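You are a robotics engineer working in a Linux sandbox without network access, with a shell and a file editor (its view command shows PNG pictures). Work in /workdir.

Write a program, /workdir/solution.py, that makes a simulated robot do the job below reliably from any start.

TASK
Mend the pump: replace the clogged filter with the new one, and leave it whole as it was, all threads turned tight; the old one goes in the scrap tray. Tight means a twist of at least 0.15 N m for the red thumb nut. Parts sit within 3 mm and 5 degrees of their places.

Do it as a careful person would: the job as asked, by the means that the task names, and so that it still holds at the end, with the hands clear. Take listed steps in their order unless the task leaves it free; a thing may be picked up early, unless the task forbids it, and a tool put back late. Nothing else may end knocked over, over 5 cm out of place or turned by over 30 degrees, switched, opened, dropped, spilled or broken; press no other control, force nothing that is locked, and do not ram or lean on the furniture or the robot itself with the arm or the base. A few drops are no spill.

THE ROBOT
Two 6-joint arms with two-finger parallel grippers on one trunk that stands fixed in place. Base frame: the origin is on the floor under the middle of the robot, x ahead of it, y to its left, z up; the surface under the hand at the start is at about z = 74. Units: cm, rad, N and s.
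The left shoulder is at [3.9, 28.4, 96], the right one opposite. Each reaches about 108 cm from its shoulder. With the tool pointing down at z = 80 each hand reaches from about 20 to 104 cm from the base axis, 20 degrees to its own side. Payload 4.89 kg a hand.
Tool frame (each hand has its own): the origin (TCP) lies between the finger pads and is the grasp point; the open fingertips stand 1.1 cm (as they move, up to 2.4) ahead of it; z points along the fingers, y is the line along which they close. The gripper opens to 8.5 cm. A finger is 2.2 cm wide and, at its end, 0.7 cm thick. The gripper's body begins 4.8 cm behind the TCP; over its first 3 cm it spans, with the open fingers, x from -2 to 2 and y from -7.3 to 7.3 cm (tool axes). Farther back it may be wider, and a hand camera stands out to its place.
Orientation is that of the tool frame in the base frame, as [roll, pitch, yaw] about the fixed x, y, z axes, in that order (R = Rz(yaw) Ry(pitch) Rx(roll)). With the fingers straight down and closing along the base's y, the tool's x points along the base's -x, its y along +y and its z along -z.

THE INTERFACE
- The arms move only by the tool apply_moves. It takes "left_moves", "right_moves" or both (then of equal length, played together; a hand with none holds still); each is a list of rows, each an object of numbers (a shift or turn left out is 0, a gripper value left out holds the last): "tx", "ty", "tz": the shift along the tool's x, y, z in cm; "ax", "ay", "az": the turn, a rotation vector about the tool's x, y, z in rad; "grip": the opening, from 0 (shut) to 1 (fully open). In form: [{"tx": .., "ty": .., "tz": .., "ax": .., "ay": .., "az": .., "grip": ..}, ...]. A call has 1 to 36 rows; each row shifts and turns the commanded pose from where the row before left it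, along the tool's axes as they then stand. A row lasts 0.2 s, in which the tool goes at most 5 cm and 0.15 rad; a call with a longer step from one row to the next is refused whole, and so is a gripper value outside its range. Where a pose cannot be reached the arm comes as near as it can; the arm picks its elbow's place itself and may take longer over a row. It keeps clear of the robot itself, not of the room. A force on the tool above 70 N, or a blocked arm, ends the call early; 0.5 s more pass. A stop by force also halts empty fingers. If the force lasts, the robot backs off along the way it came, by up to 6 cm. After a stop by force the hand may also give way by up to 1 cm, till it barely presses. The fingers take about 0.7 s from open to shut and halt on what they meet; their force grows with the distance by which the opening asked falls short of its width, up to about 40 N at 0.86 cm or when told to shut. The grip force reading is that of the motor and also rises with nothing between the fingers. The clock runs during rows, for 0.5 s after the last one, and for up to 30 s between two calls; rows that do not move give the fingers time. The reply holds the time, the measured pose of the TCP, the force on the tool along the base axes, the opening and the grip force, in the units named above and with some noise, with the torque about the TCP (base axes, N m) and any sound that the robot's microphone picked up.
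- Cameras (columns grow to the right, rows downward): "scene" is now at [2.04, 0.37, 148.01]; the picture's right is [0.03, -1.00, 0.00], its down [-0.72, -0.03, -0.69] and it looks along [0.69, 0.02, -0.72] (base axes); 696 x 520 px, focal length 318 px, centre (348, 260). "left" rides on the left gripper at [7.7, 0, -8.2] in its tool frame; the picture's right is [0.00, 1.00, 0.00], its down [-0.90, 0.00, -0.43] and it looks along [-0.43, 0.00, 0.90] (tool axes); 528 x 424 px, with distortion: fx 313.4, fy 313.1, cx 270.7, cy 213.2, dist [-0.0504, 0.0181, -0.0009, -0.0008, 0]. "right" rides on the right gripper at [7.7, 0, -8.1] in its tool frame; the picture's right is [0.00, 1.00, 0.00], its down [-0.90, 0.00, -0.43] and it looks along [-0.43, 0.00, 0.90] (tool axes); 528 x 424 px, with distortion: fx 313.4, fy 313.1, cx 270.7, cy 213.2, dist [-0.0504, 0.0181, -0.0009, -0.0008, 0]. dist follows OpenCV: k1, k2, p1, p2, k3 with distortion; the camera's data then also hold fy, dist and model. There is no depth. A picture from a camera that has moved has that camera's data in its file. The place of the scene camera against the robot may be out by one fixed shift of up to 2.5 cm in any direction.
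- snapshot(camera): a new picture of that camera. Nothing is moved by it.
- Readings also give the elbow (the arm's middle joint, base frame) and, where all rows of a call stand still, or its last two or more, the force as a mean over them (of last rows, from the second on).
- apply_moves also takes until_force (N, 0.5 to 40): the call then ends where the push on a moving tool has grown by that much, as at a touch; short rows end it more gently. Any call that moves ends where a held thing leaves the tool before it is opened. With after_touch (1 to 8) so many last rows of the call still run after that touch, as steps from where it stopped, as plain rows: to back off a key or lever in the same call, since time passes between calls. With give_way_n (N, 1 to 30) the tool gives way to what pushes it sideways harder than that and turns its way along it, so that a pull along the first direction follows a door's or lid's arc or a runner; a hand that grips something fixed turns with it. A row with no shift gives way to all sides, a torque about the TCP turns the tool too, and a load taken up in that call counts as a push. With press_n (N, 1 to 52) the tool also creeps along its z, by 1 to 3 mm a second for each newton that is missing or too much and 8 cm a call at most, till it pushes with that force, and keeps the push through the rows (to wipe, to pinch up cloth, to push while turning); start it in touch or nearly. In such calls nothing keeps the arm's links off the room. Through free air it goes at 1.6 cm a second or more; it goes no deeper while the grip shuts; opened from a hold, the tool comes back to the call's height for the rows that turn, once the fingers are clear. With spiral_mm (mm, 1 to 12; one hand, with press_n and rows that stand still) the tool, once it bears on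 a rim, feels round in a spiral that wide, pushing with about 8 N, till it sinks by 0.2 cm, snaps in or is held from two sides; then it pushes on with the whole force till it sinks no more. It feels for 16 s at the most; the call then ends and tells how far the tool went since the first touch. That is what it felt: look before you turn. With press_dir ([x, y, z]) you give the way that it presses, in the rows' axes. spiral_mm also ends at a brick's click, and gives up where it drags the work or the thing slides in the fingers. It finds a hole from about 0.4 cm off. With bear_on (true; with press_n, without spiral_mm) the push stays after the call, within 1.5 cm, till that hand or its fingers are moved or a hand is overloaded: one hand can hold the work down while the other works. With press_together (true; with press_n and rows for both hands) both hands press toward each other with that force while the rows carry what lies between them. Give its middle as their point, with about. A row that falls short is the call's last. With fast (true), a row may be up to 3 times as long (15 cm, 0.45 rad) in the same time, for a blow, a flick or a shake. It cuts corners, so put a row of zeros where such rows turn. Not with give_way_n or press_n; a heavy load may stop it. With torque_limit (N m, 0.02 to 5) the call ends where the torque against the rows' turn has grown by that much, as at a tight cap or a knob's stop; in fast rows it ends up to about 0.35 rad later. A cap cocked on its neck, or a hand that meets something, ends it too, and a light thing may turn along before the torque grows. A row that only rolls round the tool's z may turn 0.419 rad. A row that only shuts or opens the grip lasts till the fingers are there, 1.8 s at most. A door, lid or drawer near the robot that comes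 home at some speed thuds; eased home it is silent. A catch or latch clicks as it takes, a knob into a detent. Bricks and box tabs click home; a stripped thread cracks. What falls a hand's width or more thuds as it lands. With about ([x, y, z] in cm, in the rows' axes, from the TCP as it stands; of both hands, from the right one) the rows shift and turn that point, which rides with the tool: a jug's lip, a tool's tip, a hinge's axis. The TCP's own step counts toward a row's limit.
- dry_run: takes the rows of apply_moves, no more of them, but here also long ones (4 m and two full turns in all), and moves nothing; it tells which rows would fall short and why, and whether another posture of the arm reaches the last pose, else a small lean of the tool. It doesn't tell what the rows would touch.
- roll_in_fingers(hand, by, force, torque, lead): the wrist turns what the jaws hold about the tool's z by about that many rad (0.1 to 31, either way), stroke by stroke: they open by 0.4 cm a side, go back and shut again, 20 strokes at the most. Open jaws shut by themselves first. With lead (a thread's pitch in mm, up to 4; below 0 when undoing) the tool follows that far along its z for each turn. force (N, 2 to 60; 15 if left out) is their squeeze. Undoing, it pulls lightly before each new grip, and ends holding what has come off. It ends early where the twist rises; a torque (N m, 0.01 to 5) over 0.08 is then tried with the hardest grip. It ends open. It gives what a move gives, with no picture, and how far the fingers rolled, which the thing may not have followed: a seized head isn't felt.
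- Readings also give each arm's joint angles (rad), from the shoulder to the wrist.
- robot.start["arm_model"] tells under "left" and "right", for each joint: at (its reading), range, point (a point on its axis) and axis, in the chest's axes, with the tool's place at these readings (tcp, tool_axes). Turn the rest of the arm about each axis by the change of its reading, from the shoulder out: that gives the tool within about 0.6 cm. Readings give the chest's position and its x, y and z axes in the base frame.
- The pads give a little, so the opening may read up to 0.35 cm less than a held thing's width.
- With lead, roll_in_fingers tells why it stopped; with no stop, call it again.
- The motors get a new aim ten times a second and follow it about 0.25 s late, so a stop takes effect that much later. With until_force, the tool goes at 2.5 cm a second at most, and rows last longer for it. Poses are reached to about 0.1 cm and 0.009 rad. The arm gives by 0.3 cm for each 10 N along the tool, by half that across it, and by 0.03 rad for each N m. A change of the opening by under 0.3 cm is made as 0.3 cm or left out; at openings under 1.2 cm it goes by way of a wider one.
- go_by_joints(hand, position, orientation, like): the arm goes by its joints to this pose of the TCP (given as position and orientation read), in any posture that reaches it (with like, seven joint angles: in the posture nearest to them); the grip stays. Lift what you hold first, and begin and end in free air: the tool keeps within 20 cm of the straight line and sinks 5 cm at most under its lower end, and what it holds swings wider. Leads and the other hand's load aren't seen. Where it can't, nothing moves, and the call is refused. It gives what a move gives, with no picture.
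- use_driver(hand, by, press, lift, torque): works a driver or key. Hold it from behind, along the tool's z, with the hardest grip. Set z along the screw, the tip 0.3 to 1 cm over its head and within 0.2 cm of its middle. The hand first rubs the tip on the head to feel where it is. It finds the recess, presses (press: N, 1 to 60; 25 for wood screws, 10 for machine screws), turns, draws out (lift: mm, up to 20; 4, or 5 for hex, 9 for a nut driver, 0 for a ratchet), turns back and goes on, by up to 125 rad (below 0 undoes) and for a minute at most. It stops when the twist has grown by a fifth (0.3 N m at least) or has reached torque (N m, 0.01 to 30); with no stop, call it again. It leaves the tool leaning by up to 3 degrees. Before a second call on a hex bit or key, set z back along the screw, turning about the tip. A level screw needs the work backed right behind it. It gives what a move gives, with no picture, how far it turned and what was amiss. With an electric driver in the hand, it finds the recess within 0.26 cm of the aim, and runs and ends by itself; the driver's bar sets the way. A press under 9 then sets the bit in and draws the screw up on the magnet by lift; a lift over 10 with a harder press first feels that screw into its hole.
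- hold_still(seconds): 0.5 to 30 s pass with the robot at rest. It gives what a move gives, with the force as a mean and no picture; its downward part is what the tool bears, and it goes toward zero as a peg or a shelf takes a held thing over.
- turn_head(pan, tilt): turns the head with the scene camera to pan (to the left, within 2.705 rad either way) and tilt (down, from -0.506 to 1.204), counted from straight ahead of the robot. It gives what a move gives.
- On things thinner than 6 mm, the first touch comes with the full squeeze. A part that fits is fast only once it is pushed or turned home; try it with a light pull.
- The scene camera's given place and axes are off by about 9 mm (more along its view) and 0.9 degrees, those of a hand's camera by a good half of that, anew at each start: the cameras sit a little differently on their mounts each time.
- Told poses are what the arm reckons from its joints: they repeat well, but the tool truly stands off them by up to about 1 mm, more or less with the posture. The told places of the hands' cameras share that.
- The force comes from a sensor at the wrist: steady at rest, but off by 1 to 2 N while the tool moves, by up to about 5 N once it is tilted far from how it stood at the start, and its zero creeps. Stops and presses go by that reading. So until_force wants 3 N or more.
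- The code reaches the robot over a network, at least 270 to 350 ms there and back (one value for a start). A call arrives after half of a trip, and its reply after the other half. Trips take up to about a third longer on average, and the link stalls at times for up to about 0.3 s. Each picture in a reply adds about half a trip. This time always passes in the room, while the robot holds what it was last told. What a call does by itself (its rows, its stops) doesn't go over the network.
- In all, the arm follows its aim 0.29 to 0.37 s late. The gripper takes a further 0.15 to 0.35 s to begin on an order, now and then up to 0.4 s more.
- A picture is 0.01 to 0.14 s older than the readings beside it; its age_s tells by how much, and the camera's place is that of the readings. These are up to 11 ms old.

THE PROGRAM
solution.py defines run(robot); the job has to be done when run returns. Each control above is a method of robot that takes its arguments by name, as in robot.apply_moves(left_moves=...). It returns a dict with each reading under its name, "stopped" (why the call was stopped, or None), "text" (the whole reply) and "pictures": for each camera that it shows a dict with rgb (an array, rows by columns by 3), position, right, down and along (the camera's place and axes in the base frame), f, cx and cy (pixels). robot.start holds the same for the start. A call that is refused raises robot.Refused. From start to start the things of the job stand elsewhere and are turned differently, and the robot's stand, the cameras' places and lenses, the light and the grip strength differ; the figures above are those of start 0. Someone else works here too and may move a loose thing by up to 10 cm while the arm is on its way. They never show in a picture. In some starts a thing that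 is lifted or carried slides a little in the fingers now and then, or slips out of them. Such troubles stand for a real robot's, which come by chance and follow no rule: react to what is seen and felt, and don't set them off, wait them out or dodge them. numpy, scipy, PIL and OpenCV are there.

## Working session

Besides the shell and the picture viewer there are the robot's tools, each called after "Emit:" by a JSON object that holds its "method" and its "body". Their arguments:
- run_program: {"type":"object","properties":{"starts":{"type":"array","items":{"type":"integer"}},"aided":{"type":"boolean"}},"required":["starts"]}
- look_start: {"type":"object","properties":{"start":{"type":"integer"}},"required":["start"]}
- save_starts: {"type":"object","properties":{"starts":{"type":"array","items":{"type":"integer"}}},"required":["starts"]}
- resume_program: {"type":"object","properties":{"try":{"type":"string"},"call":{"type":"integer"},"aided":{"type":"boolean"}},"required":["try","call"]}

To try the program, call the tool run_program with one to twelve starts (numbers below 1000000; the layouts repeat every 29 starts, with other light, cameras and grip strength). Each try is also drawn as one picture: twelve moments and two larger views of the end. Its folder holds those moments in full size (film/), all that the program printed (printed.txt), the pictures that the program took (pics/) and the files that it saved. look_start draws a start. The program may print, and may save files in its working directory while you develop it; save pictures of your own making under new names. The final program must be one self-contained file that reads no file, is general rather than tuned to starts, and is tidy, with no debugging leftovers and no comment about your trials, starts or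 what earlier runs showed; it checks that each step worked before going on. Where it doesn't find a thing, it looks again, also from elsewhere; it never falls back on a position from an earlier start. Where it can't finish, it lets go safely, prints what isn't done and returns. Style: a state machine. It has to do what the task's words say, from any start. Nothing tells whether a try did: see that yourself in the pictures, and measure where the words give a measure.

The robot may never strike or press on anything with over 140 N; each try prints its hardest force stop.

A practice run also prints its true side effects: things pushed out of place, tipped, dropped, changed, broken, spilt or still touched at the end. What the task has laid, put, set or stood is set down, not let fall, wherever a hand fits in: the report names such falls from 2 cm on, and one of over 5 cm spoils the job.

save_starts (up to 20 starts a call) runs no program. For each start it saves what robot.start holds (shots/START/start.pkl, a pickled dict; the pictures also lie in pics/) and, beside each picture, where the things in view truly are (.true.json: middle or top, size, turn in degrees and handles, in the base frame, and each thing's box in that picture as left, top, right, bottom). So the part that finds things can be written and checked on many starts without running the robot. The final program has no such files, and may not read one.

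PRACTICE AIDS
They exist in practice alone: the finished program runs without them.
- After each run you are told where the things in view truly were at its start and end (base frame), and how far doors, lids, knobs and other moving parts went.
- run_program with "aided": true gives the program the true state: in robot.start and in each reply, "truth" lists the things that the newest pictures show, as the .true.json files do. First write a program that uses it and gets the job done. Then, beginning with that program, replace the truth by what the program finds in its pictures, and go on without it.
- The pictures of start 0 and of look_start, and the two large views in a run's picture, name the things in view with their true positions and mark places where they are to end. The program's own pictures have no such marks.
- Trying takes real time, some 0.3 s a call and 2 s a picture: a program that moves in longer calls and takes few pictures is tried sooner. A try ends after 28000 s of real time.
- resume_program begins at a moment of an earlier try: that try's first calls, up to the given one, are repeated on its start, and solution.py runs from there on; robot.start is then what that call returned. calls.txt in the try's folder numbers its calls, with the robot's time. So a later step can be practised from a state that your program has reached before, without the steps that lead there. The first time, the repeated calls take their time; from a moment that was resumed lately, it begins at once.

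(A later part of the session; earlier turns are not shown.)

```bash
cd /workdir && cat src/00_head.py src/50_mender.py
```

```text
"""Mend the bath pump: swap its clogged filter for the new one.

On the pump's upright rod lie, from the bottom, the filter, the metal screen, the strainer cage and
the red thumb nut. The program takes them off, parks the three that are kept on the board, sets the
clogged filter into the scrap tray, threads the new filter and the kept parts back on and tightens
the nut. It is a state machine (class Mender): each state checks its result and names the next one.
Lengths are in cm, in the base frame.
"""
from collections import Counter
from contextlib import suppress
from copy import copy
from dataclasses import dataclass, replace
from functools import cached_property, lru_cache
from itertools import product

import cv2
import numpy as np
from scipy.ndimage import gaussian_filter1d, map_coordinates
from scipy.optimize import least_squares, minimize
from scipy.spatial import cKDTree
from scipy.spatial.transform import Rotation


# ---------------------------------------------------------------- the things of the job

@dataclass(frozen=True)
class Part:
    """A round part. Its place is the middle of its upper face; heights count from its foot."""
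    name: str
    colour: str
    radius: float
    face: float           # height of the upper face
    height: float
    seat: float           # height of its foot above the board when it sits in the pump
    rings: tuple = ()     # circles that show from above: radius and height
    under: tuple = ()     # circles that show from below
    lobes: float = 0.0    # how far its ten lobes stand out from the mean radius
    width: float = 0.0    # across the place where it is gripped
    squeeze: float = 0.0  # how much narrower the fingers are asked to be
    tips: float = 0.0     # height of the fingertips in the grip
    bore: float = 0.0     # height at which the rod enters its bore
    falls: tuple = ()     # tilts of its axis at which it can come to rest after a fall
    soft: bool = False
    squash: tuple = (0.0, 0.0, 0.0)  # which way, and by what share, a grip has flattened it

    @property
    def opening(self):
        return opening_for(self.width)

    @property
    def grip_height(self):
        """Of the TCP above the face, in the grip."""
        return self.tips - self.face + tip_lead(self.width - self.soft * self.squeeze)

    def extent(self, axis, way):
        """How far it reaches from its place in the direction way, when its axis is axis."""
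        along = float(axis @ way)
        circles = ((self.radius, self.face), (self.radius, 0.0), *self.rings)
        return max(radius * np.sqrt(abs(1 - along ** 2)) + (height - self.face) * along for radius, height in circles)


ON_SIDE, UPSIDE_DOWN = np.pi / 2, np.pi
NUT = Part("thumb nut", "red", 1.38, 1.4, 1.4, 10.7, rings=((0.28, 1.28),), under=((0.28, 0.12),), lobes=0.07,
           width=2.95, squeeze=0.5, tips=0.35, falls=(ON_SIDE, UPSIDE_DOWN))
CAGE = Part("strainer cage", "plain", 2.89, 3.7, 3.7, 7.0, rings=((0.36, 3.7),), under=((0.36, 3.5),),
            width=5.85, squeeze=0.45, tips=1.5, bore=3.4, falls=(ON_SIDE, UPSIDE_DOWN))
SCREEN = Part("metal screen", "plain", 2.38, 0.15, 1.15, 9.2, rings=((0.76, 1.15), (0.36, 1.15)), under=((0.36, 0.0),),
              width=1.55, squeeze=0.5, tips=0.4, falls=(UPSIDE_DOWN,))
OLD = Part("clogged filter", "brown", 2.35, 2.2, 2.2, 7.0, rings=((0.37, 2.03),), under=((0.37, 0.17),),
           width=4.75, squeeze=1.1, tips=0.45, falls=(ON_SIDE,), soft=True)
NEW = replace(OLD, name="new filter", colour="yellow")
PLATE = Part("intake plate", "plain", 2.97, 0.5, 0.5, 6.5)
WHOLE = (NEW, SCREEN, CAGE, NUT)

TABLE = 74.0          # roughly; the true height is felt for
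ROD_TOP = 11.8        # above the board
NUT_TRAVEL = 0.6      # from its seat to where the thread lets go
NUT_SINKS = ROD_TOP - NUT.seat - NUT_TRAVEL
STRAY = 12.0          # how far from its last place a thing is looked for first
BOARD_THICK = 0.9
TRAY_SIDE, TRAY_RIM, TRAY_FLOOR = 11.0, 2.2, 0.4
PITCH = 0.1

UP = np.array([0.0, 0.0, 1.0])
DOWN = np.diag([-1.0, 1.0, -1.0])


def turned(vector):
    return Rotation.from_rotvec(vector).as_matrix()


def tool_axes(yaw, tilt=0.0):
    """With the fingers straight down, then tilted about their closing line so that the camera rises."""
    return turned(yaw * UP) @ DOWN @ turned([0.0, tilt, 0.0])


def wrapped(angle, period=2 * np.pi):
    return (angle + period / 2) % period - period / 2


def unit(vector):
    return vector / np.linalg.norm(vector, axis=-1, keepdims=True)


def at_height(point, z):
    return np.array([point[0], point[1], z])


def apart(a, b):
    """The level distance between two places."""
    return float(np.hypot(a[0] - b[0], a[1] - b[1]))


def spokes(count):
    """Level unit vectors, evenly round."""
    angles = np.arange(count) * 2 * np.pi / count
    return np.stack([np.cos(angles), np.sin(angles), np.zeros(count)], axis=1)


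def level_grid(middle, reach, cell):
    """A square of level points about middle, indexed [x, y]."""
    steps = np.arange(-round(reach / cell), round(reach / cell) + 1) * cell
    x, y = np.meshgrid(steps, steps, indexing="ij")
    return np.asarray(middle) + np.stack([x, y, np.zeros_like(x)], axis=-1)


def drum(top, radius, height):
    """Points on the wall of an upright cylinder."""
    return np.concatenate([top - drop * UP + radius * spokes(32) for drop in np.linspace(0, height, int(height) + 2)])


def square(middle, half, yaw, heights):
    """Points on the walls of an upright square box, at those heights above middle."""
    along = np.linspace(-half, half, int(4 * half) + 1)
    edge = np.column_stack([along, half + 0 * along, 0 * along])
    rim = np.concatenate([edge @ turned((yaw + k * np.pi / 2) * UP).T for k in range(4)])
    return np.concatenate([middle + rim + height * UP for height in heights])


def tip_lead(opening):
    """How far the fingertips stand ahead of the TCP; the fingers swing on links 5.7 cm long."""
    return np.sqrt(5.715 ** 2 - (opening / 2 - 0.6) ** 2) - 3.295


def opening_for(width):
    """How wide the fingers are when they go down round a thing."""
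    return 1.1 * width + 1.2


def finger_boxes(opening):
    """The fingers and their links as boxes in the tool's frame, each given by two opposite corners."""
    tip, pad = tip_lead(opening), opening / 2
    one = np.array([[[-1.15, pad, tip - 3.8], [1.15, pad + 0.8, tip]],
                    [[-1.15, pad, tip - 4.5], [1.15, pad + 1.5, tip - 1.2]],
                    [[-1.9, pad + 0.4, -4.8], [1.9, pad + 3.2, tip - 3.8]],
                    [[-1.9, 1.0, -5.2], [1.9, 7.3, -4.2]]])
    return np.concatenate([one, one * [1, -1, 1]])


# ---------------------------------------------------------------- the state machine

class Mender:
    CRUISE, HIGH, REST = 17.0, 30.0, 34.0   # heights of the TCP above the board
    STROKE = 1.8 * np.pi                    # nine lobes, so that the pads meet the same flats again
    TIGHT = 0.15
    PATIENCE = 24                           # how often a state may be entered for one part

    def __init__(self, robot):
        self.robot, self.bench = robot, Bench()
        self.arms = [Arm(robot, side) for side in ("left", "right")]
        self.arm = self.main = self.arms[0]   # the arm at work, and the one that does the fine work
        self.scene = None
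        self.part = self.hold = None
        self.nut_seat = None                  # the height at which the seated nut shows
        self.dazzled = False                  # the part lies where it was, but does not show from over it
        self.twist = 0.0
        self.visits = Counter()

    def run(self):
        state = self.survey
        while state:
            self.visits[state, self.part] += 1
            if self.visits[state, self.part] > self.PATIENCE:
                state = self.give_up
            try:
                state = state()
            except Slipped:
                state = self.carry if self.hold else self.back_off
            except (Blocked, self.robot.Refused):
                state = self.back_off

    # ---- states: getting to know the bench

    def survey(self):
        """Find the pump roughly and pick the arm on the side away from the tray, where the spare lies."""
        bench = self.bench
        for arm in self.arms:
            self.rest(arm)
        self.scene = self.scene_view()
        attempt = self.visits[self.survey, None]
        for view in self.overviews(skip_scene=attempt > 1) if attempt < 5 else ():
            nut = find_nut(view, TABLE + BOARD_THICK + ROD_TOP)
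            if nut is not None:
                bench.pump = nut - ROD_TOP * UP
                tray = find_tray([view], bench.pump, 35)
                middle = bench.pump + 0.5 * (bench.pump - tray.floor) if tray else bench.pump
                self.main = max(self.arms, key=lambda arm: arm.slack(middle))
                self.use(self.main)
                return self.gauge
        return self.give_up

    def gauge(self):
        """Calibrate the main hand's camera on the pump, and feel for the height of the cage."""
        arm, bench, views = self.arm, self.bench, []
        top = bench.seat(CAGE)
        arm.mount_error[:] = 0
        for height, yaws in ((self.HIGH, (-2.1, 0.0, 2.1)), (self.CRUISE, (2.1, 0.0, -2.1))):
            for yaw in yaws:
                arm.move(arm.within_reach(top + (height - NUT.seat) * UP), yaw, Arm.WIDE)
                views.append(arm.look())
            top = calibrate(views, top)
            if top is None:
                return self.survey
        lead = tip_lead(NUT.opening)
        arm.move(top + (lead + 2.6) * UP, grip=NUT.opening)
        if not arm.feel_down(top[2] + lead - 2.6):
            return self.survey
        bench.pump = at_height(top, arm.place[2] - lead - NUT.seat - 0.06)
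        arm.mount_error[3:] += (bench.seat(CAGE) - top) @ views[0].told_axes
        arm.to_height(arm.aim[2] + NUT.tips)
        bench.overhead = views[:3]
        return self.take_stock

    def take_stock(self):
        """Find the leaflet, the tray and the new filter in the views from above."""
        bench, views = self.bench, list(self.bench.overhead)
        nut = find_nut(self.scene, bench.board + ROD_TOP)
        if nut is not None and apart(nut, bench.pump) < 8:
            self.scene.mount_error[3:] += at_height(bench.pump - nut, 0) @ self.scene.told_axes
            views.append(self.scene)
        bench.find_outlet()
        bench.leaflet = find_leaflet(views, bench.pump, bench.board - BOARD_THICK)
        bench.tray = find_tray([bench.unobstructed(view) for view in bench.overhead], bench.pump, 40)
        bench.sight(bench.overhead, NEW, bench.pump, 45)
        return self.choose

    def search(self):
        """Look over the table from several places for the tray or a missing part, and closely at what may be it."""
        bench, tried = self.bench, []
        part = next(iter(self.missing()), None) if bench.tray else None
        if not self.hold:
            self.use(self.main)
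        for aside in (0, 22, -22):
            views = self.look_round(bench.pump + [0, aside * self.arm.sign, self.HIGH])
            if not part:
                bench.tray = find_tray([bench.unobstructed(view) for view in views], bench.pump, 45)
                if bench.tray:
                    return self.carry if self.hold else self.choose
                continue
            leads = [lead for view in views for lead in bench.leads(view, part)]
            for promise, place in sorted(leads, key=lambda lead: -lead[0]):
                if all(apart(place, other) > 2.5 for other in tried):
                    tried.append(place)
                    if self.look_closely(part, place) or promise > 0.7 and self.look_closely(part, place, turn=2.5):
                        return self.choose
        return self.choose if part and self.look_closely(part, bench.tray.floor) else self.give_up

    def choose(self):
        """Name the next part to move. What has fallen is taken up first, even if it fell into its place."""
        bench = self.bench
        if self.missing() or not bench.tray:
            return self.search
        if bench.fallen:
            self.part = next(iter(bench.fallen))
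        elif OLD in bench.stack or NUT in bench.stack:
            self.part = bench.stack[-1]
        else:
            self.part = WHOLE[len(bench.stack)] if bench.in_tray(OLD) else OLD
        if NUT in bench.stack:
            return self.unscrew if OLD in bench.stack else self.screw
        return self.fetch

    # ---- states: moving a part

    def fetch(self):
        """Look at the part from above and from close by, and grip it."""
        part, bench = self.part, self.bench
        pose = bench.pose_of(part)
        arm, grasp = self.approach(part, pose)
        if grasp.gap < 0.1:
            return self.hemmed_in
        self.use(arm)
        if not arm.mount_error.any():
            return self.align_helper
        self.travel(at_height(grasp.hover(pose), bench.board + self.CRUISE), grasp.yaw, grasp.opening)
        dazzled, self.dazzled = self.dazzled, False
        for reach in () if part in bench.stack else (STRAY,) if grasp.tilt else (STRAY, 1.0):
            view = arm.look()
            bench.refresh(view, but=part)
            there = bench.sight([view], part, pose[:3], reach) or dazzled
            if not there and (reach == STRAY or bench.has_moved(view, part)):
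                return self.look_again
            change = (bench.loose[part] - pose)[:6] * [1, 1, 0.3, 5, 5, 5]
            if np.linalg.norm(change) > np.clip(grasp.gap / 2, 0.3, 1.5) + 0.1 * self.visits[self.fetch, part]:
                return self.fetch
            pose = bench.loose[part]
            if grasp.tilt:
                arm.move(grasp.place(pose) + 7 * UP, tilt=grasp.tilt)
            arm.move(grasp.hover(pose))
        if part in bench.stack:
            arm.move(grasp.hover(pose))
        place = grasp.place(pose)
        if arm.feel_down(place[2], step=0.4):
            arm.to_height(arm.aim[2] + 0.4)
        arm.wait()
        unloaded = arm.push
        if arm.aim[2] > place[2] + 1.0 or not self.close_on(grasp.width):
            if part in bench.fallen and part in bench.stack:
                bench.stack.remove(part)
            return self.back_off
        self.hold = Hold.of(arm, pose)
        if part in bench.stack and not self.comes_off(unloaded):
            self.let_go()
            return self.back_off
        return self.carry

    def look_again(self):
        """The part is not where it was: look round that place before searching everywhere."""
        place = self.bench.loose.pop(self.part)[:3]
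        if not self.look_closely(self.part, place, turn=1.5):
            return self.search
        self.dazzled = apart(self.bench.loose[self.part], place) < 0.5
        return self.fetch

    def hemmed_in(self):
        """There seems to be no room for the fingers round the part."""
        bench, part = self.bench, self.part
< truncated lines 338-531 >
...turn self.back_off
        arm.grip(NUT.width - NUT.squeeze)
        if rise > 0.25:
            arm.screw(-self.STROKE, torque_limit=0.25)
            return self.screw
        return self.screw if arm.screw(-self.STROKE, 0.16, torque_limit=self.TIGHT) else self.tighten

    def tighten(self):
        """With the hardest grip, turn on in small steps till the wrist feels about twice the twist asked for."""
        arm = self.arm
        lobe = np.pi / 5
        arm.grip(NUT.opening)
        arm.move(arm.aim, arm.yaw + (arm.heading(arm.aim) + Arm.ROLL - arm.yaw) // lobe * lobe)
        unloaded = []
        for _ in range(4):
            arm.wait()
            unloaded.append(arm.twist)
        arm.grip(0.0)
        twists = []
        while len(twists) < 30 and self.twist < 1.9 * self.TIGHT:
            arm.screw(-0.07)
            twists.append(arm.twist - np.mean(unloaded))
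            self.twist = max(self.twist, sum(twists[-3:]) / 3)
            if len(twists) > 5 and self.twist < 0.4 * self.TIGHT:
                break
        arm.grip(NUT.opening)
        return self.inspect if self.twist > 1.3 * self.TIGHT else self.screw

    # ---- states: the end

    def inspect(self):
        """See that the nut sits as low as it did at first."""
        arm = self.arm
        rise = self.straddle_nut(arm.yaw - arm.heading(arm.aim))
        if rise is None or rise > 0.25:
            self.twist = 0.0
            return self.give_up
        return self.retire

    def retire(self):
        self.rest(self.arm)
        print(f"The pump is mended; the nut was tightened with {self.twist:.2f} N m.")

    def back_off(self):
        """Something was not as expected: go up, and begin the step again."""
        arm = self.arm
        with suppress(Blocked, Slipped, self.robot.Refused):
            if not self.hold and arm.grip_force > 1:
                self.let_go()
            self.rise(arm)
        return self.carry if self.hold else self.choose if self.bench.overhead else self.survey

    def give_up(self):
        """Set down what is held, clear the hands and tell what is left to do."""
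        bench = self.bench
        with suppress(Blocked, Slipped, self.robot.Refused):
            if self.hold:
                spot, yaw = self.free_spot(0.0, 0.0)
                if spot is not None:
                    self.travel(spot + self.CRUISE * UP, yaw)
                self.arm.feel_down(bench.board - BOARD_THICK, step=0.4)
        with suppress(Blocked, Slipped, self.robot.Refused):
            self.let_go()
            self.rest(self.arm)
        undone = [f"the {part.name} is not on the pump" for part in WHOLE if part not in bench.stack]
        if not bench.in_tray(OLD):
            undone.append("the clogged filter is not in the scrap tray")
        print("Not done:", "; ".join(undone + ["the nut is not known to be seated and tight"]))

    # ---- looking

    def scene_view(self):
        return View(self.robot.snapshot(camera="scene")["pictures"]["scene"], np.zeros(6))

    def overviews(self, skip_scene):
        """Views of the table: by the head, by each hand from high up, and by the head turned aside."""
        if not skip_scene:
            yield self.scene
        for arm in self.arms:
            self.use(arm)
            arm.move(np.array([68.0, 10.0 * arm.sign, TABLE + BOARD_THICK + self.REST]), 0.0, Arm.WIDE)
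            yield arm.look()
        for pan in (0.6, -0.6, 0.0):
            self.robot.turn_head(pan=pan, tilt=0.75)
            yield self.scene_view()

    def look_round(self, place):
        """Views to three sides by the working hand from that place."""
        views = []
        for yaw in np.array([2.1, 0.0, -2.1]) * (1 if self.arm.yaw > 0 else -1):
            self.travel(self.arm.within_reach(place), yaw, None if self.hold else Arm.WIDE)
            views.append(self.without_held(self.arm.look()))
        return views

    def look_closely(self, part, place, turn=0.0):
        """Look for a part from as low over place as there is room, the wrist turned by about turn."""
        arm, bench, points = self.arm, self.bench, self.bench.obstacles()
        yaws = sorted(yaws_for(arm, place, 9), key=lambda yaw: abs(abs(yaw - arm.yaw) - turn))
        for height, yaw in product((self.CRUISE, self.HIGH), yaws):
            above = arm.within_reach(at_height(place, bench.board + height))
            if apart(above, arm.base) > 30 and arm.clearance(above, tool_axes(yaw), Arm.WIDE, points) > 2:
                self.travel(above, yaw, Arm.WIDE)
                return bench.sight([arm.look()], part, place, STRAY)
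        return False

    def see_on_rod(self, part, rises, reach, free):
        """The part about one of those rises over its seat, or None. If need be, the wrist rolls out of the glare."""
        arm, seat = self.arm, self.bench.seat(part)
        for yaw in arm.yaw - np.copysign([0.0, 1.3, 2.6], arm.yaw - arm.heading(seat)):
            if yaw != arm.yaw:
                arm.move(arm.aim, yaw)
            view = arm.look()
            fits = [locate(view, part, seat + rise * UP, reach, free) for rise in rises]
            if any(fits):
                return max(filter(None, fits), key=lambda fit: fit.support)
        return None

    def missing(self):
        known = [*self.bench.stack, *self.bench.loose, self.hold and self.part]
        return [part for part in (OLD, *WHOLE) if part not in known]

    def without_held(self, view):
        """A view by the working hand, with what it holds blanked out."""
        if not self.hold:
            return view
        return view.without([outline_points(replace(self.part, radius=self.part.radius + 0.3), self.held_pose(), 30)[0]])

    def check_hold(self):
        """Note whether the part has slid in the fingers. Returns the view, or None if the part is gone."""
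        if not self.pinched():
            return None
        arm, part, view = self.arm, self.part, self.arm.look()
        if part.soft:
            part = replace(part, squash=tuple(arm.axes[:, 1] * (1 - arm.opening / part.width)))
        seen = abs(self.hold.swing) < 0.45 and abs(self.hold.place[0]) < 1 and find_held(view, part)
        if seen:
            shift, sight_line = seen.place - arm.place - self.held(part.face), unit(seen.place - view.place)
            if np.linalg.norm(np.cross(shift, sight_line)) > 0.16 or abs(shift @ sight_line) > 0.9 or seen.tilt > 0.12:
                self.hold = Hold.of(arm, seen.pose)
        return self.without_held(view)

    def pinched(self):
        """Whether the fingers bear on something. A soft part's slight force is read twice if need be."""
        if 0.2 < self.arm.grip_force < 1.0:
            self.arm.wait()
        return self.arm.grip_force >= 1.0

    def held(self, height):
        """From the TCP to the point of the held part's axis at that height above its foot."""
        return self.arm.axes @ (self.hold.place + (height - self.part.face) * self.hold.axis)

    def held_pose(self):
        return poses_of(self.arm.place + self.held(self.part.face), self.arm.axes @ self.hold.axis)[0]

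    # ---- choosing a way

    def way_to_tray(self, arm):
        """The place and the yaw from which that arm can lower the clogged filter into the tray, or None."""
        bench, floor = self.bench, self.bench.tray.floor
        above = arm.within_reach(at_height(floor, bench.board + self.CRUISE))
        grasp = best_grasp(arm, OLD, poses_of(at_height(above, floor[2] + OLD.face), UP)[0], bench.obstacles(but=OLD))
        return (above, grasp.yaw) if apart(above, floor) < 1.2 and grasp.gap > 0.3 else None

    def finisher(self, part):
        """The arm that is to take a part to its place."""
        arms = sorted(self.arms, key=lambda arm: arm is not self.main)
        return next((arm for arm in arms if part is not OLD or self.way_to_tray(arm)), self.main)

    def approach(self, part, pose):
        """The arm and the grasp for a part: the arm that finishes with it, unless the other does better."""
        choices, finisher = [], self.finisher(part)
        for cramped in (False, True):
            for arm in self.arms:
                grasp = best_grasp(arm, part, pose, self.bench.obstacles(but=part), cramped)
                merit = (min(grasp.gap, 0.8) if grasp.upright else grasp.merit / 10) + 0.4 * (arm is finisher)
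                choices.append(((grasp.gap > 0.1, merit), (arm, grasp)))
            (feasible, _), best = max(choices, key=lambda choice: choice[0])
            if feasible or part in self.bench.stack:
                break
        return best

    def free_spot(self, tilt, lie):
        """The nearest place on the board, and the yaw, at which the held part can be set down with the
        hand so tilted; from there it must be in reach of the arm that finishes with it, and easy to right."""
        arm, part, points, finisher = self.arm, self.part, self.bench.obstacles(), self.finisher(self.part)

        def free_yaws(one, lean):
            yaws = yaws_for(one, spot, 19) if one.slack(spot + self.CRUISE * UP) > 1 else ()
            opening = opening_for(2 * part.radius)
            return (yaw for yaw in yaws if room_for(one, spot + 2.7 * UP, yaw, lean, opening, points) > margin)

        def easy_to_right(yaw):
            axis = unit(at_height(tool_axes(yaw, tilt) @ self.hold.axis, 0))
            grasp = best_grasp(arm, part, poses_of(spot + part.radius * UP + part.face / 2 * axis, axis)[0], points)
            return grasp.gap > margin - 0.8 and not grasp.lie

        for margin, spot in product((2.5, 1.0), self.bench.free_spots(part.radius)[::5 if tilt or lie else 2]):
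            if next(free_yaws(finisher, 0.0), None) is not None:
                for yaw in free_yaws(arm, tilt):
                    if lie != ON_SIDE or easy_to_right(yaw):
                        return spot, yaw
        return None, None

    # ---- moving

    def use(self, arm):
        if arm is not self.arm:
            self.rest(self.arm)
        self.arm = arm

    def rest(self, arm):
        """Take a hand up, over the leaflet and out to its side."""
        z = self.bench.board + self.REST
        self.rise(arm)
        arm.move(arm.within_reach(at_height(arm.aim, max(z, arm.aim[2]))))
        arm.move(np.array([50.0, 42.0 * arm.sign, z]), 0.0, Arm.WIDE)

    def rise(self, arm, step=4.0):
        """Take a hand straight up to cruising height, and point it down."""
        z = self.bench.board + self.CRUISE
        if arm.tilt:
            arm.to_height(max(arm.aim[2], self.bench.board + 10), step=step)
        if arm.tilt or arm.aim[2] < z - 0.1:
            arm.move(arm.within_reach(at_height(arm.aim, max(z, arm.aim[2]))), step=step, tilt=0.0)

    def travel(self, place, yaw, grip=None):
        """Go up, over and down to place, at cruising height or as much higher as clears everything."""
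        arm, points = self.arm, self.bench.obstacles()
        self.rise(arm)
        for z in self.bench.board + np.linspace(self.CRUISE, self.REST, 7):
            start, end = (arm.within_reach(at_height(spot, max(z, spot[2]))) for spot in (arm.aim, place))
            if all(arm.clearance(spot, tool_axes(arm.nearest_yaw(spot, roll)), arm.opening, points) > 2
                   for spot, roll in product(np.linspace(start, end, 8), np.linspace(arm.yaw, yaw, 5))):
                break
        if np.linalg.norm(start - arm.aim) > 0.1:
            arm.move(start)
        arm.move(end, yaw, grip)
        if np.linalg.norm(end - place) > 0.1:
            arm.move(arm.within_reach(place))

    def close_on(self, width):
        """Grip the part. Returns whether the fingers have come to rest on it; on a soft one they may
        spring to and fro for a while, which the robot takes for a slip."""
        arm, part = self.arm, self.part
        asked = width - part.squeeze
        if not part.soft:
            arm.grip(asked)
            return self.pinched() and arm.opening < width + 0.4
        with suppress(Slipped):
            arm.grip(*np.linspace(width + 0.25, asked, 5))
        steady = 0
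        for _ in range(10):
            steady += 1
            try:
                arm.grip(asked, asked)
            except Slipped:
                steady = 0
            steady *= -0.15 < arm.opening - asked < 0.3 and 1 <= arm.grip_force < 7
            if steady == 2:
                return True
        return False

    def comes_off(self, unloaded):
        """Draw the gripped part up the rod bit by bit. If the wrist comes to bear the pump, go back down."""
        arm, z = self.arm, self.arm.aim[2]
        for rise in np.arange(0.35, ROD_TOP - self.part.seat, 1.3):
            arm.to_height(z + rise, step=rise / 3)
            arm.wait()
            if arm.push < unloaded - 2.0:
                arm.feel_down(z, 6.0)
                return False
        return True

    def let_go(self):
        arm, self.hold = self.arm, None
        with suppress(Slipped):
            arm.grip(opening_for(max(arm.opening, self.part.width if self.part else 0)))

    def set_down(self, floor):
        """Lower the held part till it stands, let go, and see where it lies. Returns the next state."""
        arm, part, bench = self.arm, self.part, self.bench
        z = floor + part.extent(arm.axes @ self.hold.axis, -UP) - self.held(part.face)[2]
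        arm.to_height(z + 3.0, step=3.0)
        if not arm.feel_down(z - 2.0, step=0.3) or arm.place[2] > z + 2.0 or not self.pinched():
            return self.back_off
        bench.loose[part] = self.held_pose()
        place = bench.loose[part][:3]
        self.let_go()
        self.rise(arm)
        if not bench.sight([arm.look()], part, place, 5.0) and not self.look_closely(part, place, turn=1.5):
            del bench.loose[part]
            bench.fallen.add(part)
        elif unit(bench.loose[part][3:6])[2] > 0.8:
            bench.fallen.discard(part)
        return self.choose

    def straddle_nut(self, roll):
        """Open the fingers round the nut, the wrist rolled by roll from its middle. Returns how far
        the nut has risen from its seat, or None if it is not seen."""
        arm, seat = self.arm, self.bench.seat(NUT)
        yaw = arm.heading(seat) + roll
        if apart(arm.aim, seat) > 0.5:
            self.travel(at_height(seat, self.bench.board + self.CRUISE), yaw)
        if abs(arm.opening - NUT.opening) > 0.3:
            arm.grip(NUT.opening)
        arm.move(at_height(seat, arm.aim[2]), yaw)
        seen = self.see_on_rod(NUT, [min(arm.place[2] - NUT.grip_height - seat[2], NUT_TRAVEL)], 0.5, SHIFTED)
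        if not seen:
            return None
        self.nut_seat = self.nut_seat or seen.place[2]
        rise = seen.place[2] - self.nut_seat
        z = seat[2] + np.clip(rise, 0, NUT_TRAVEL) + NUT.grip_height
        if abs(z - arm.aim[2]) > 0.08 or abs(yaw - arm.yaw) > 0.5:
            arm.move(at_height(seat, z), yaw, step=0.5)
        return rise


def run(robot):
    Mender(robot).run()
```

```bash
cd /workdir && sed -n 170,385p src/50_mender.py
```

```text
        place = self.bench.loose.pop(self.part)[:3]
        if not self.look_closely(self.part, place, turn=1.5):
            return self.search
        self.dazzled = apart(self.bench.loose[self.part], place) < 0.5
        return self.fetch

    def hemmed_in(self):
        """There seems to be no room for the fingers round the part."""
        bench, part = self.bench, self.part
        if part is OLD and bench.in_tray(OLD):
            bench.fallen.discard(OLD)
            return self.choose
        if part not in bench.loose or self.visits[self.hemmed_in, part] > 4:
            return self.give_up
        if bench.leaflet and all(state != self.make_room for state, _ in self.visits):
            ahead, aside, _ = (bench.loose[part][:3] - bench.leaflet.origin) @ bench.leaflet.axes
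            if -part.radius < ahead < part.radius + 1.5 and abs(aside) < Leaflet.HALF_WIDTH:
                return self.make_room
        return self.look_again

    def make_room(self):
        """With the shut fingers, ease the leaflet's edge back from the part that it stands on or against."""
        bench, part, leaflet, points = self.bench, self.part, self.bench.leaflet, self.bench.obstacles()
        pose, facing = bench.loose[part], unit(at_height(leaflet.axes[:, 0], 0))
        ahead, aside, _ = (pose[:3] - leaflet.origin) @ leaflet.axes
        tips = pose[:3] + (2.0 - ahead) * facing + (part.extent(unit(pose[3:6]), UP) + 1.2) * UP
        ways = []
        for arm, tilt in product(self.arms, (0.0, 0.35, 0.6)):
            for yaw in yaws_for(arm, tips, 37):
                place = tips - tip_lead(0.0) * tool_axes(yaw, tilt)[:, 2]
                gap = room_for(arm, place, yaw, tilt, 0.0, points[points[:, 2] > tips[2] + 2.5])
                ways.append((min(gap, 2.0) - tilt, arm, place, yaw, tilt))
        gap, arm, place, yaw, tilt = max(ways, key=lambda way: way[0])
        if gap < 0:
            return self.look_again
        self.use(arm)
        self.travel(at_height(place, bench.board + self.CRUISE), yaw)
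        arm.grip(0.0)
        arm.move(place + 7 * UP, tilt=tilt)
        if not arm.feel_down(place[2], step=0.5):
            stroke = min(8.0 - ahead, 5.5 + 2.5 * abs(aside) / Leaflet.HALF_WIDTH)  # its middle moves under 4 cm
            arm.move(place - stroke * facing, step=0.3, until_force=12)
            arm.move(place)
        views = self.look_round(bench.pump + self.HIGH * UP)
        bench.leaflet = find_leaflet(views, bench.pump, bench.board - BOARD_THICK) or leaflet
        bench.sight(views, part, pose[:3], STRAY)
        return self.fetch

    def align_helper(self):
        """Set the second hand's camera by what it sees of the pump."""
        arm, bench = self.arm, self.bench
        part = bench.stack[-1] if bench.stack else PLATE
        self.travel(bench.pump + self.CRUISE * UP, 0.0, Arm.WIDE)
        seen = self.see_on_rod(part, [0.0, -1.0, 1.0], 2.5, SHIFTED)
        if not seen:
            return self.give_up
        arm.mount_error[3:] += (bench.seat(part) - seen.place) @ arm.look().told_axes
        return self.fetch

    def carry(self):
        """Lift the part, see that it has come along, and send it on its way."""
        arm, part, bench = self.arm, self.part, self.bench
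        self.rise(arm, step=1.0 if part in bench.stack else 2.5)
        bench.loose.pop(part, None)
        if part in bench.stack:
            bench.stack.remove(part)
        if not self.check_hold():
            return self.lost
        if part is OLD and abs(self.hold.swing) < 0.45:
            return self.scrap if bench.tray else self.search
        due = bench.in_tray(OLD) and part is WHOLE[len(bench.stack)]
        return self.thread if due and arm is self.main and not self.hold.askew else self.park

    def park(self):
        """Set the part down on a bare spot of the board; with the hand tilted, if that rights it."""
        arm, part, bench = self.arm, self.part, self.bench
        tilt, lie = way_down(part, self.hold.swing)
        spot, yaw = self.free_spot(tilt, lie)
        if spot is None:
            return self.give_up
        self.travel(spot + self.CRUISE * UP, yaw)
        view = self.check_hold()
        if not view:
            return self.lost
        bench.refresh(view)
        room = np.concatenate([spot + radius * spokes(24) for radius in np.arange(1, part.radius + 2.5, 0.5)])
        if (sum(view.coloured(colour, room).mean() for colour in ("red", "yellow")) > 0.02
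                or any(apart(spot, pose) < part.radius + other.radius + 1 for other, pose in bench.loose.items())):
            bench.overhead = [old.without([room]) for old in bench.overhead]
            return self.park
        if tilt or self.hold.askew:
            middle = tool_axes(yaw, tilt) @ (self.hold.place - part.face / 2 * self.hold.axis)
            arm.move(at_height(spot - middle, bench.board + 10), tilt=tilt)
        return self.set_down(bench.board)

    def scrap(self):
        """Set the clogged filter down in the middle of the tray."""
        arm, bench = self.arm, self.bench
        floor, way = bench.tray.floor, self.way_to_tray(arm)
        if not way:
            return self.park
        self.travel(*way)
        view = self.check_hold()
        if not view:
            return self.lost
        seen = find_tray([bench.unobstructed(view)], at_height(floor, bench.board), STRAY)
        if apart(seen.floor, floor) > 1.0 if seen else view.share("teal", floor + 4 * spokes(24)) > 0.2:
            bench.tray = seen
            return self.carry
        return self.set_down(floor[2])

    def thread(self):
        """Lower the part over the rod to its seat; where it catches, try a little to each side."""
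        arm, part, bench = self.arm, self.part, self.bench
        self.travel(bench.pump + self.CRUISE * UP, 1.5 if part is NUT and arm.yaw < 0 else arm.yaw)
        entry = bench.pump + (ROD_TOP + 0.3) * UP
        goal = bench.board + (ROD_TOP - NUT_SINKS if part is NUT else part.seat)
        for aside in [np.zeros(3), *(0.13 * spokes(4)), *(0.26 * spokes(6))]:
            if not self.check_hold():
                return self.lost
            if self.hold.askew:
                break
            arm.move(at_height(entry + aside - self.held(part.bore), arm.aim[2]))
            arm.settle(entry + aside - self.held(part.bore))
            z = goal - self.held(0)[2]
            arm.feel_down(*((z, 4.0) if part.soft else (z - 0.25, 6.0)), step=0.2)
            if arm.place[2] < z + 0.22 and self.pinched():
                return self.start_nut if part is NUT else self.seat
            arm.to_height(entry[2] - self.held(part.bore)[2])
        arm.to_height(bench.board + self.CRUISE)
        return self.park

    def seat(self):
        """Let go of the part on the rod and see that it sits right."""
        arm, part, bench = self.arm, self.part, self.bench
        self.let_go()
        bench.fallen.discard(part)
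        arm.to_height(bench.seat(NUT)[2] + 2.0)
        seen = self.see_on_rod(part, [0.0], 0.4, LEVEL)
        if not seen:
            return self.lost
        if part is not SCREEN and apart(seen.place, bench.pump) < 0.3:
            bench.pump[:2] = seen.place[:2]
        bench.stack.append(part)
        return self.choose

    def lost(self):
        """The part is not in the fingers: see whether it is on the rod, else search for it."""
        arm, part, bench = self.arm, self.part, self.bench
        self.hold = None
        bench.fallen.add(part)
        self.travel(bench.pump + self.CRUISE * UP, arm.yaw, Arm.WIDE)
        seen = self.see_on_rod(part, [0.0, 0.6, 1.3], 0.6, FREE)
        if seen and seen.support > 0.75:
            bench.stack.append(part)
        else:
            bench.sight([arm.look()], part, bench.pump, CAGE.radius)
        return self.choose

    # ---- states: the nut

    def unscrew(self):
        """One stroke that undoes the nut; once it should be free, a light pull tells whether it is."""
        arm, strokes = self.arm, self.visits[self.unscrew, NUT]
        rise = self.straddle_nut(-self.STROKE / 2)
        if rise is None:
            return self.back_off if self.nut_seat else self.survey
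        unloaded = arm.push
        arm.grip(0.0 if rise < 0.05 else NUT.width - NUT.squeeze)
        arm.screw(self.STROKE)
        if strokes * self.STROKE / (2 * np.pi) * PITCH < NUT_TRAVEL or not self.comes_off(unloaded):
            return self.unscrew
        self.hold = Hold.of(arm, np.append(arm.place - NUT.grip_height * UP, UP))
        return self.carry

    def start_nut(self):
        """Give the nut its first turn, let go, and see that the thread holds it up."""
        arm, bench = self.arm, self.bench
        arm.screw(arm.heading(arm.aim) - self.STROKE / 2 - arm.yaw, 0.25, torque_limit=0.2)
        self.let_go()
        rise = self.straddle_nut(self.STROKE / 2)
        if rise is None:
            return self.lost
        bench.fallen.discard(NUT)
        bench.stack.append(NUT)
        return self.screw if rise > NUT_TRAVEL / 2 else self.turn_over

    def turn_over(self):
        """The nut has slid past the thread, so it is upside down: take it off again to right it."""
        arm = self.arm
        unloaded = arm.push
        if not self.close_on(NUT.width) or not self.comes_off(unloaded):
            return self.screw
        self.hold = Hold.of(arm, np.append(arm.place - (NUT.grip_height + NUT.face) * UP, -UP))
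        self.bench.fallen.add(NUT)
        return self.carry

    def screw(self):
        """One stroke that runs the nut down, slowly where it may meet the cage."""
        arm = self.arm
        rise = self.straddle_nut(self.STROKE / 2)
        if rise is None:
            return self.back_off
        arm.grip(NUT.width - NUT.squeeze)
        if rise > 0.25:
            arm.screw(-self.STROKE, torque_limit=0.25)
            return self.screw
        return self.screw if arm.screw(-self.STROKE, 0.16, torque_limit=self.TIGHT) else self.tighten

    def tighten(self):
        """With the hardest grip, turn on in small steps till the wrist feels about twice the twist asked for."""
        arm = self.arm
        lobe = np.pi / 5
        arm.grip(NUT.opening)
        arm.move(arm.aim, arm.yaw + (arm.heading(arm.aim) + Arm.ROLL - arm.yaw) // lobe * lobe)
        unloaded = []
```

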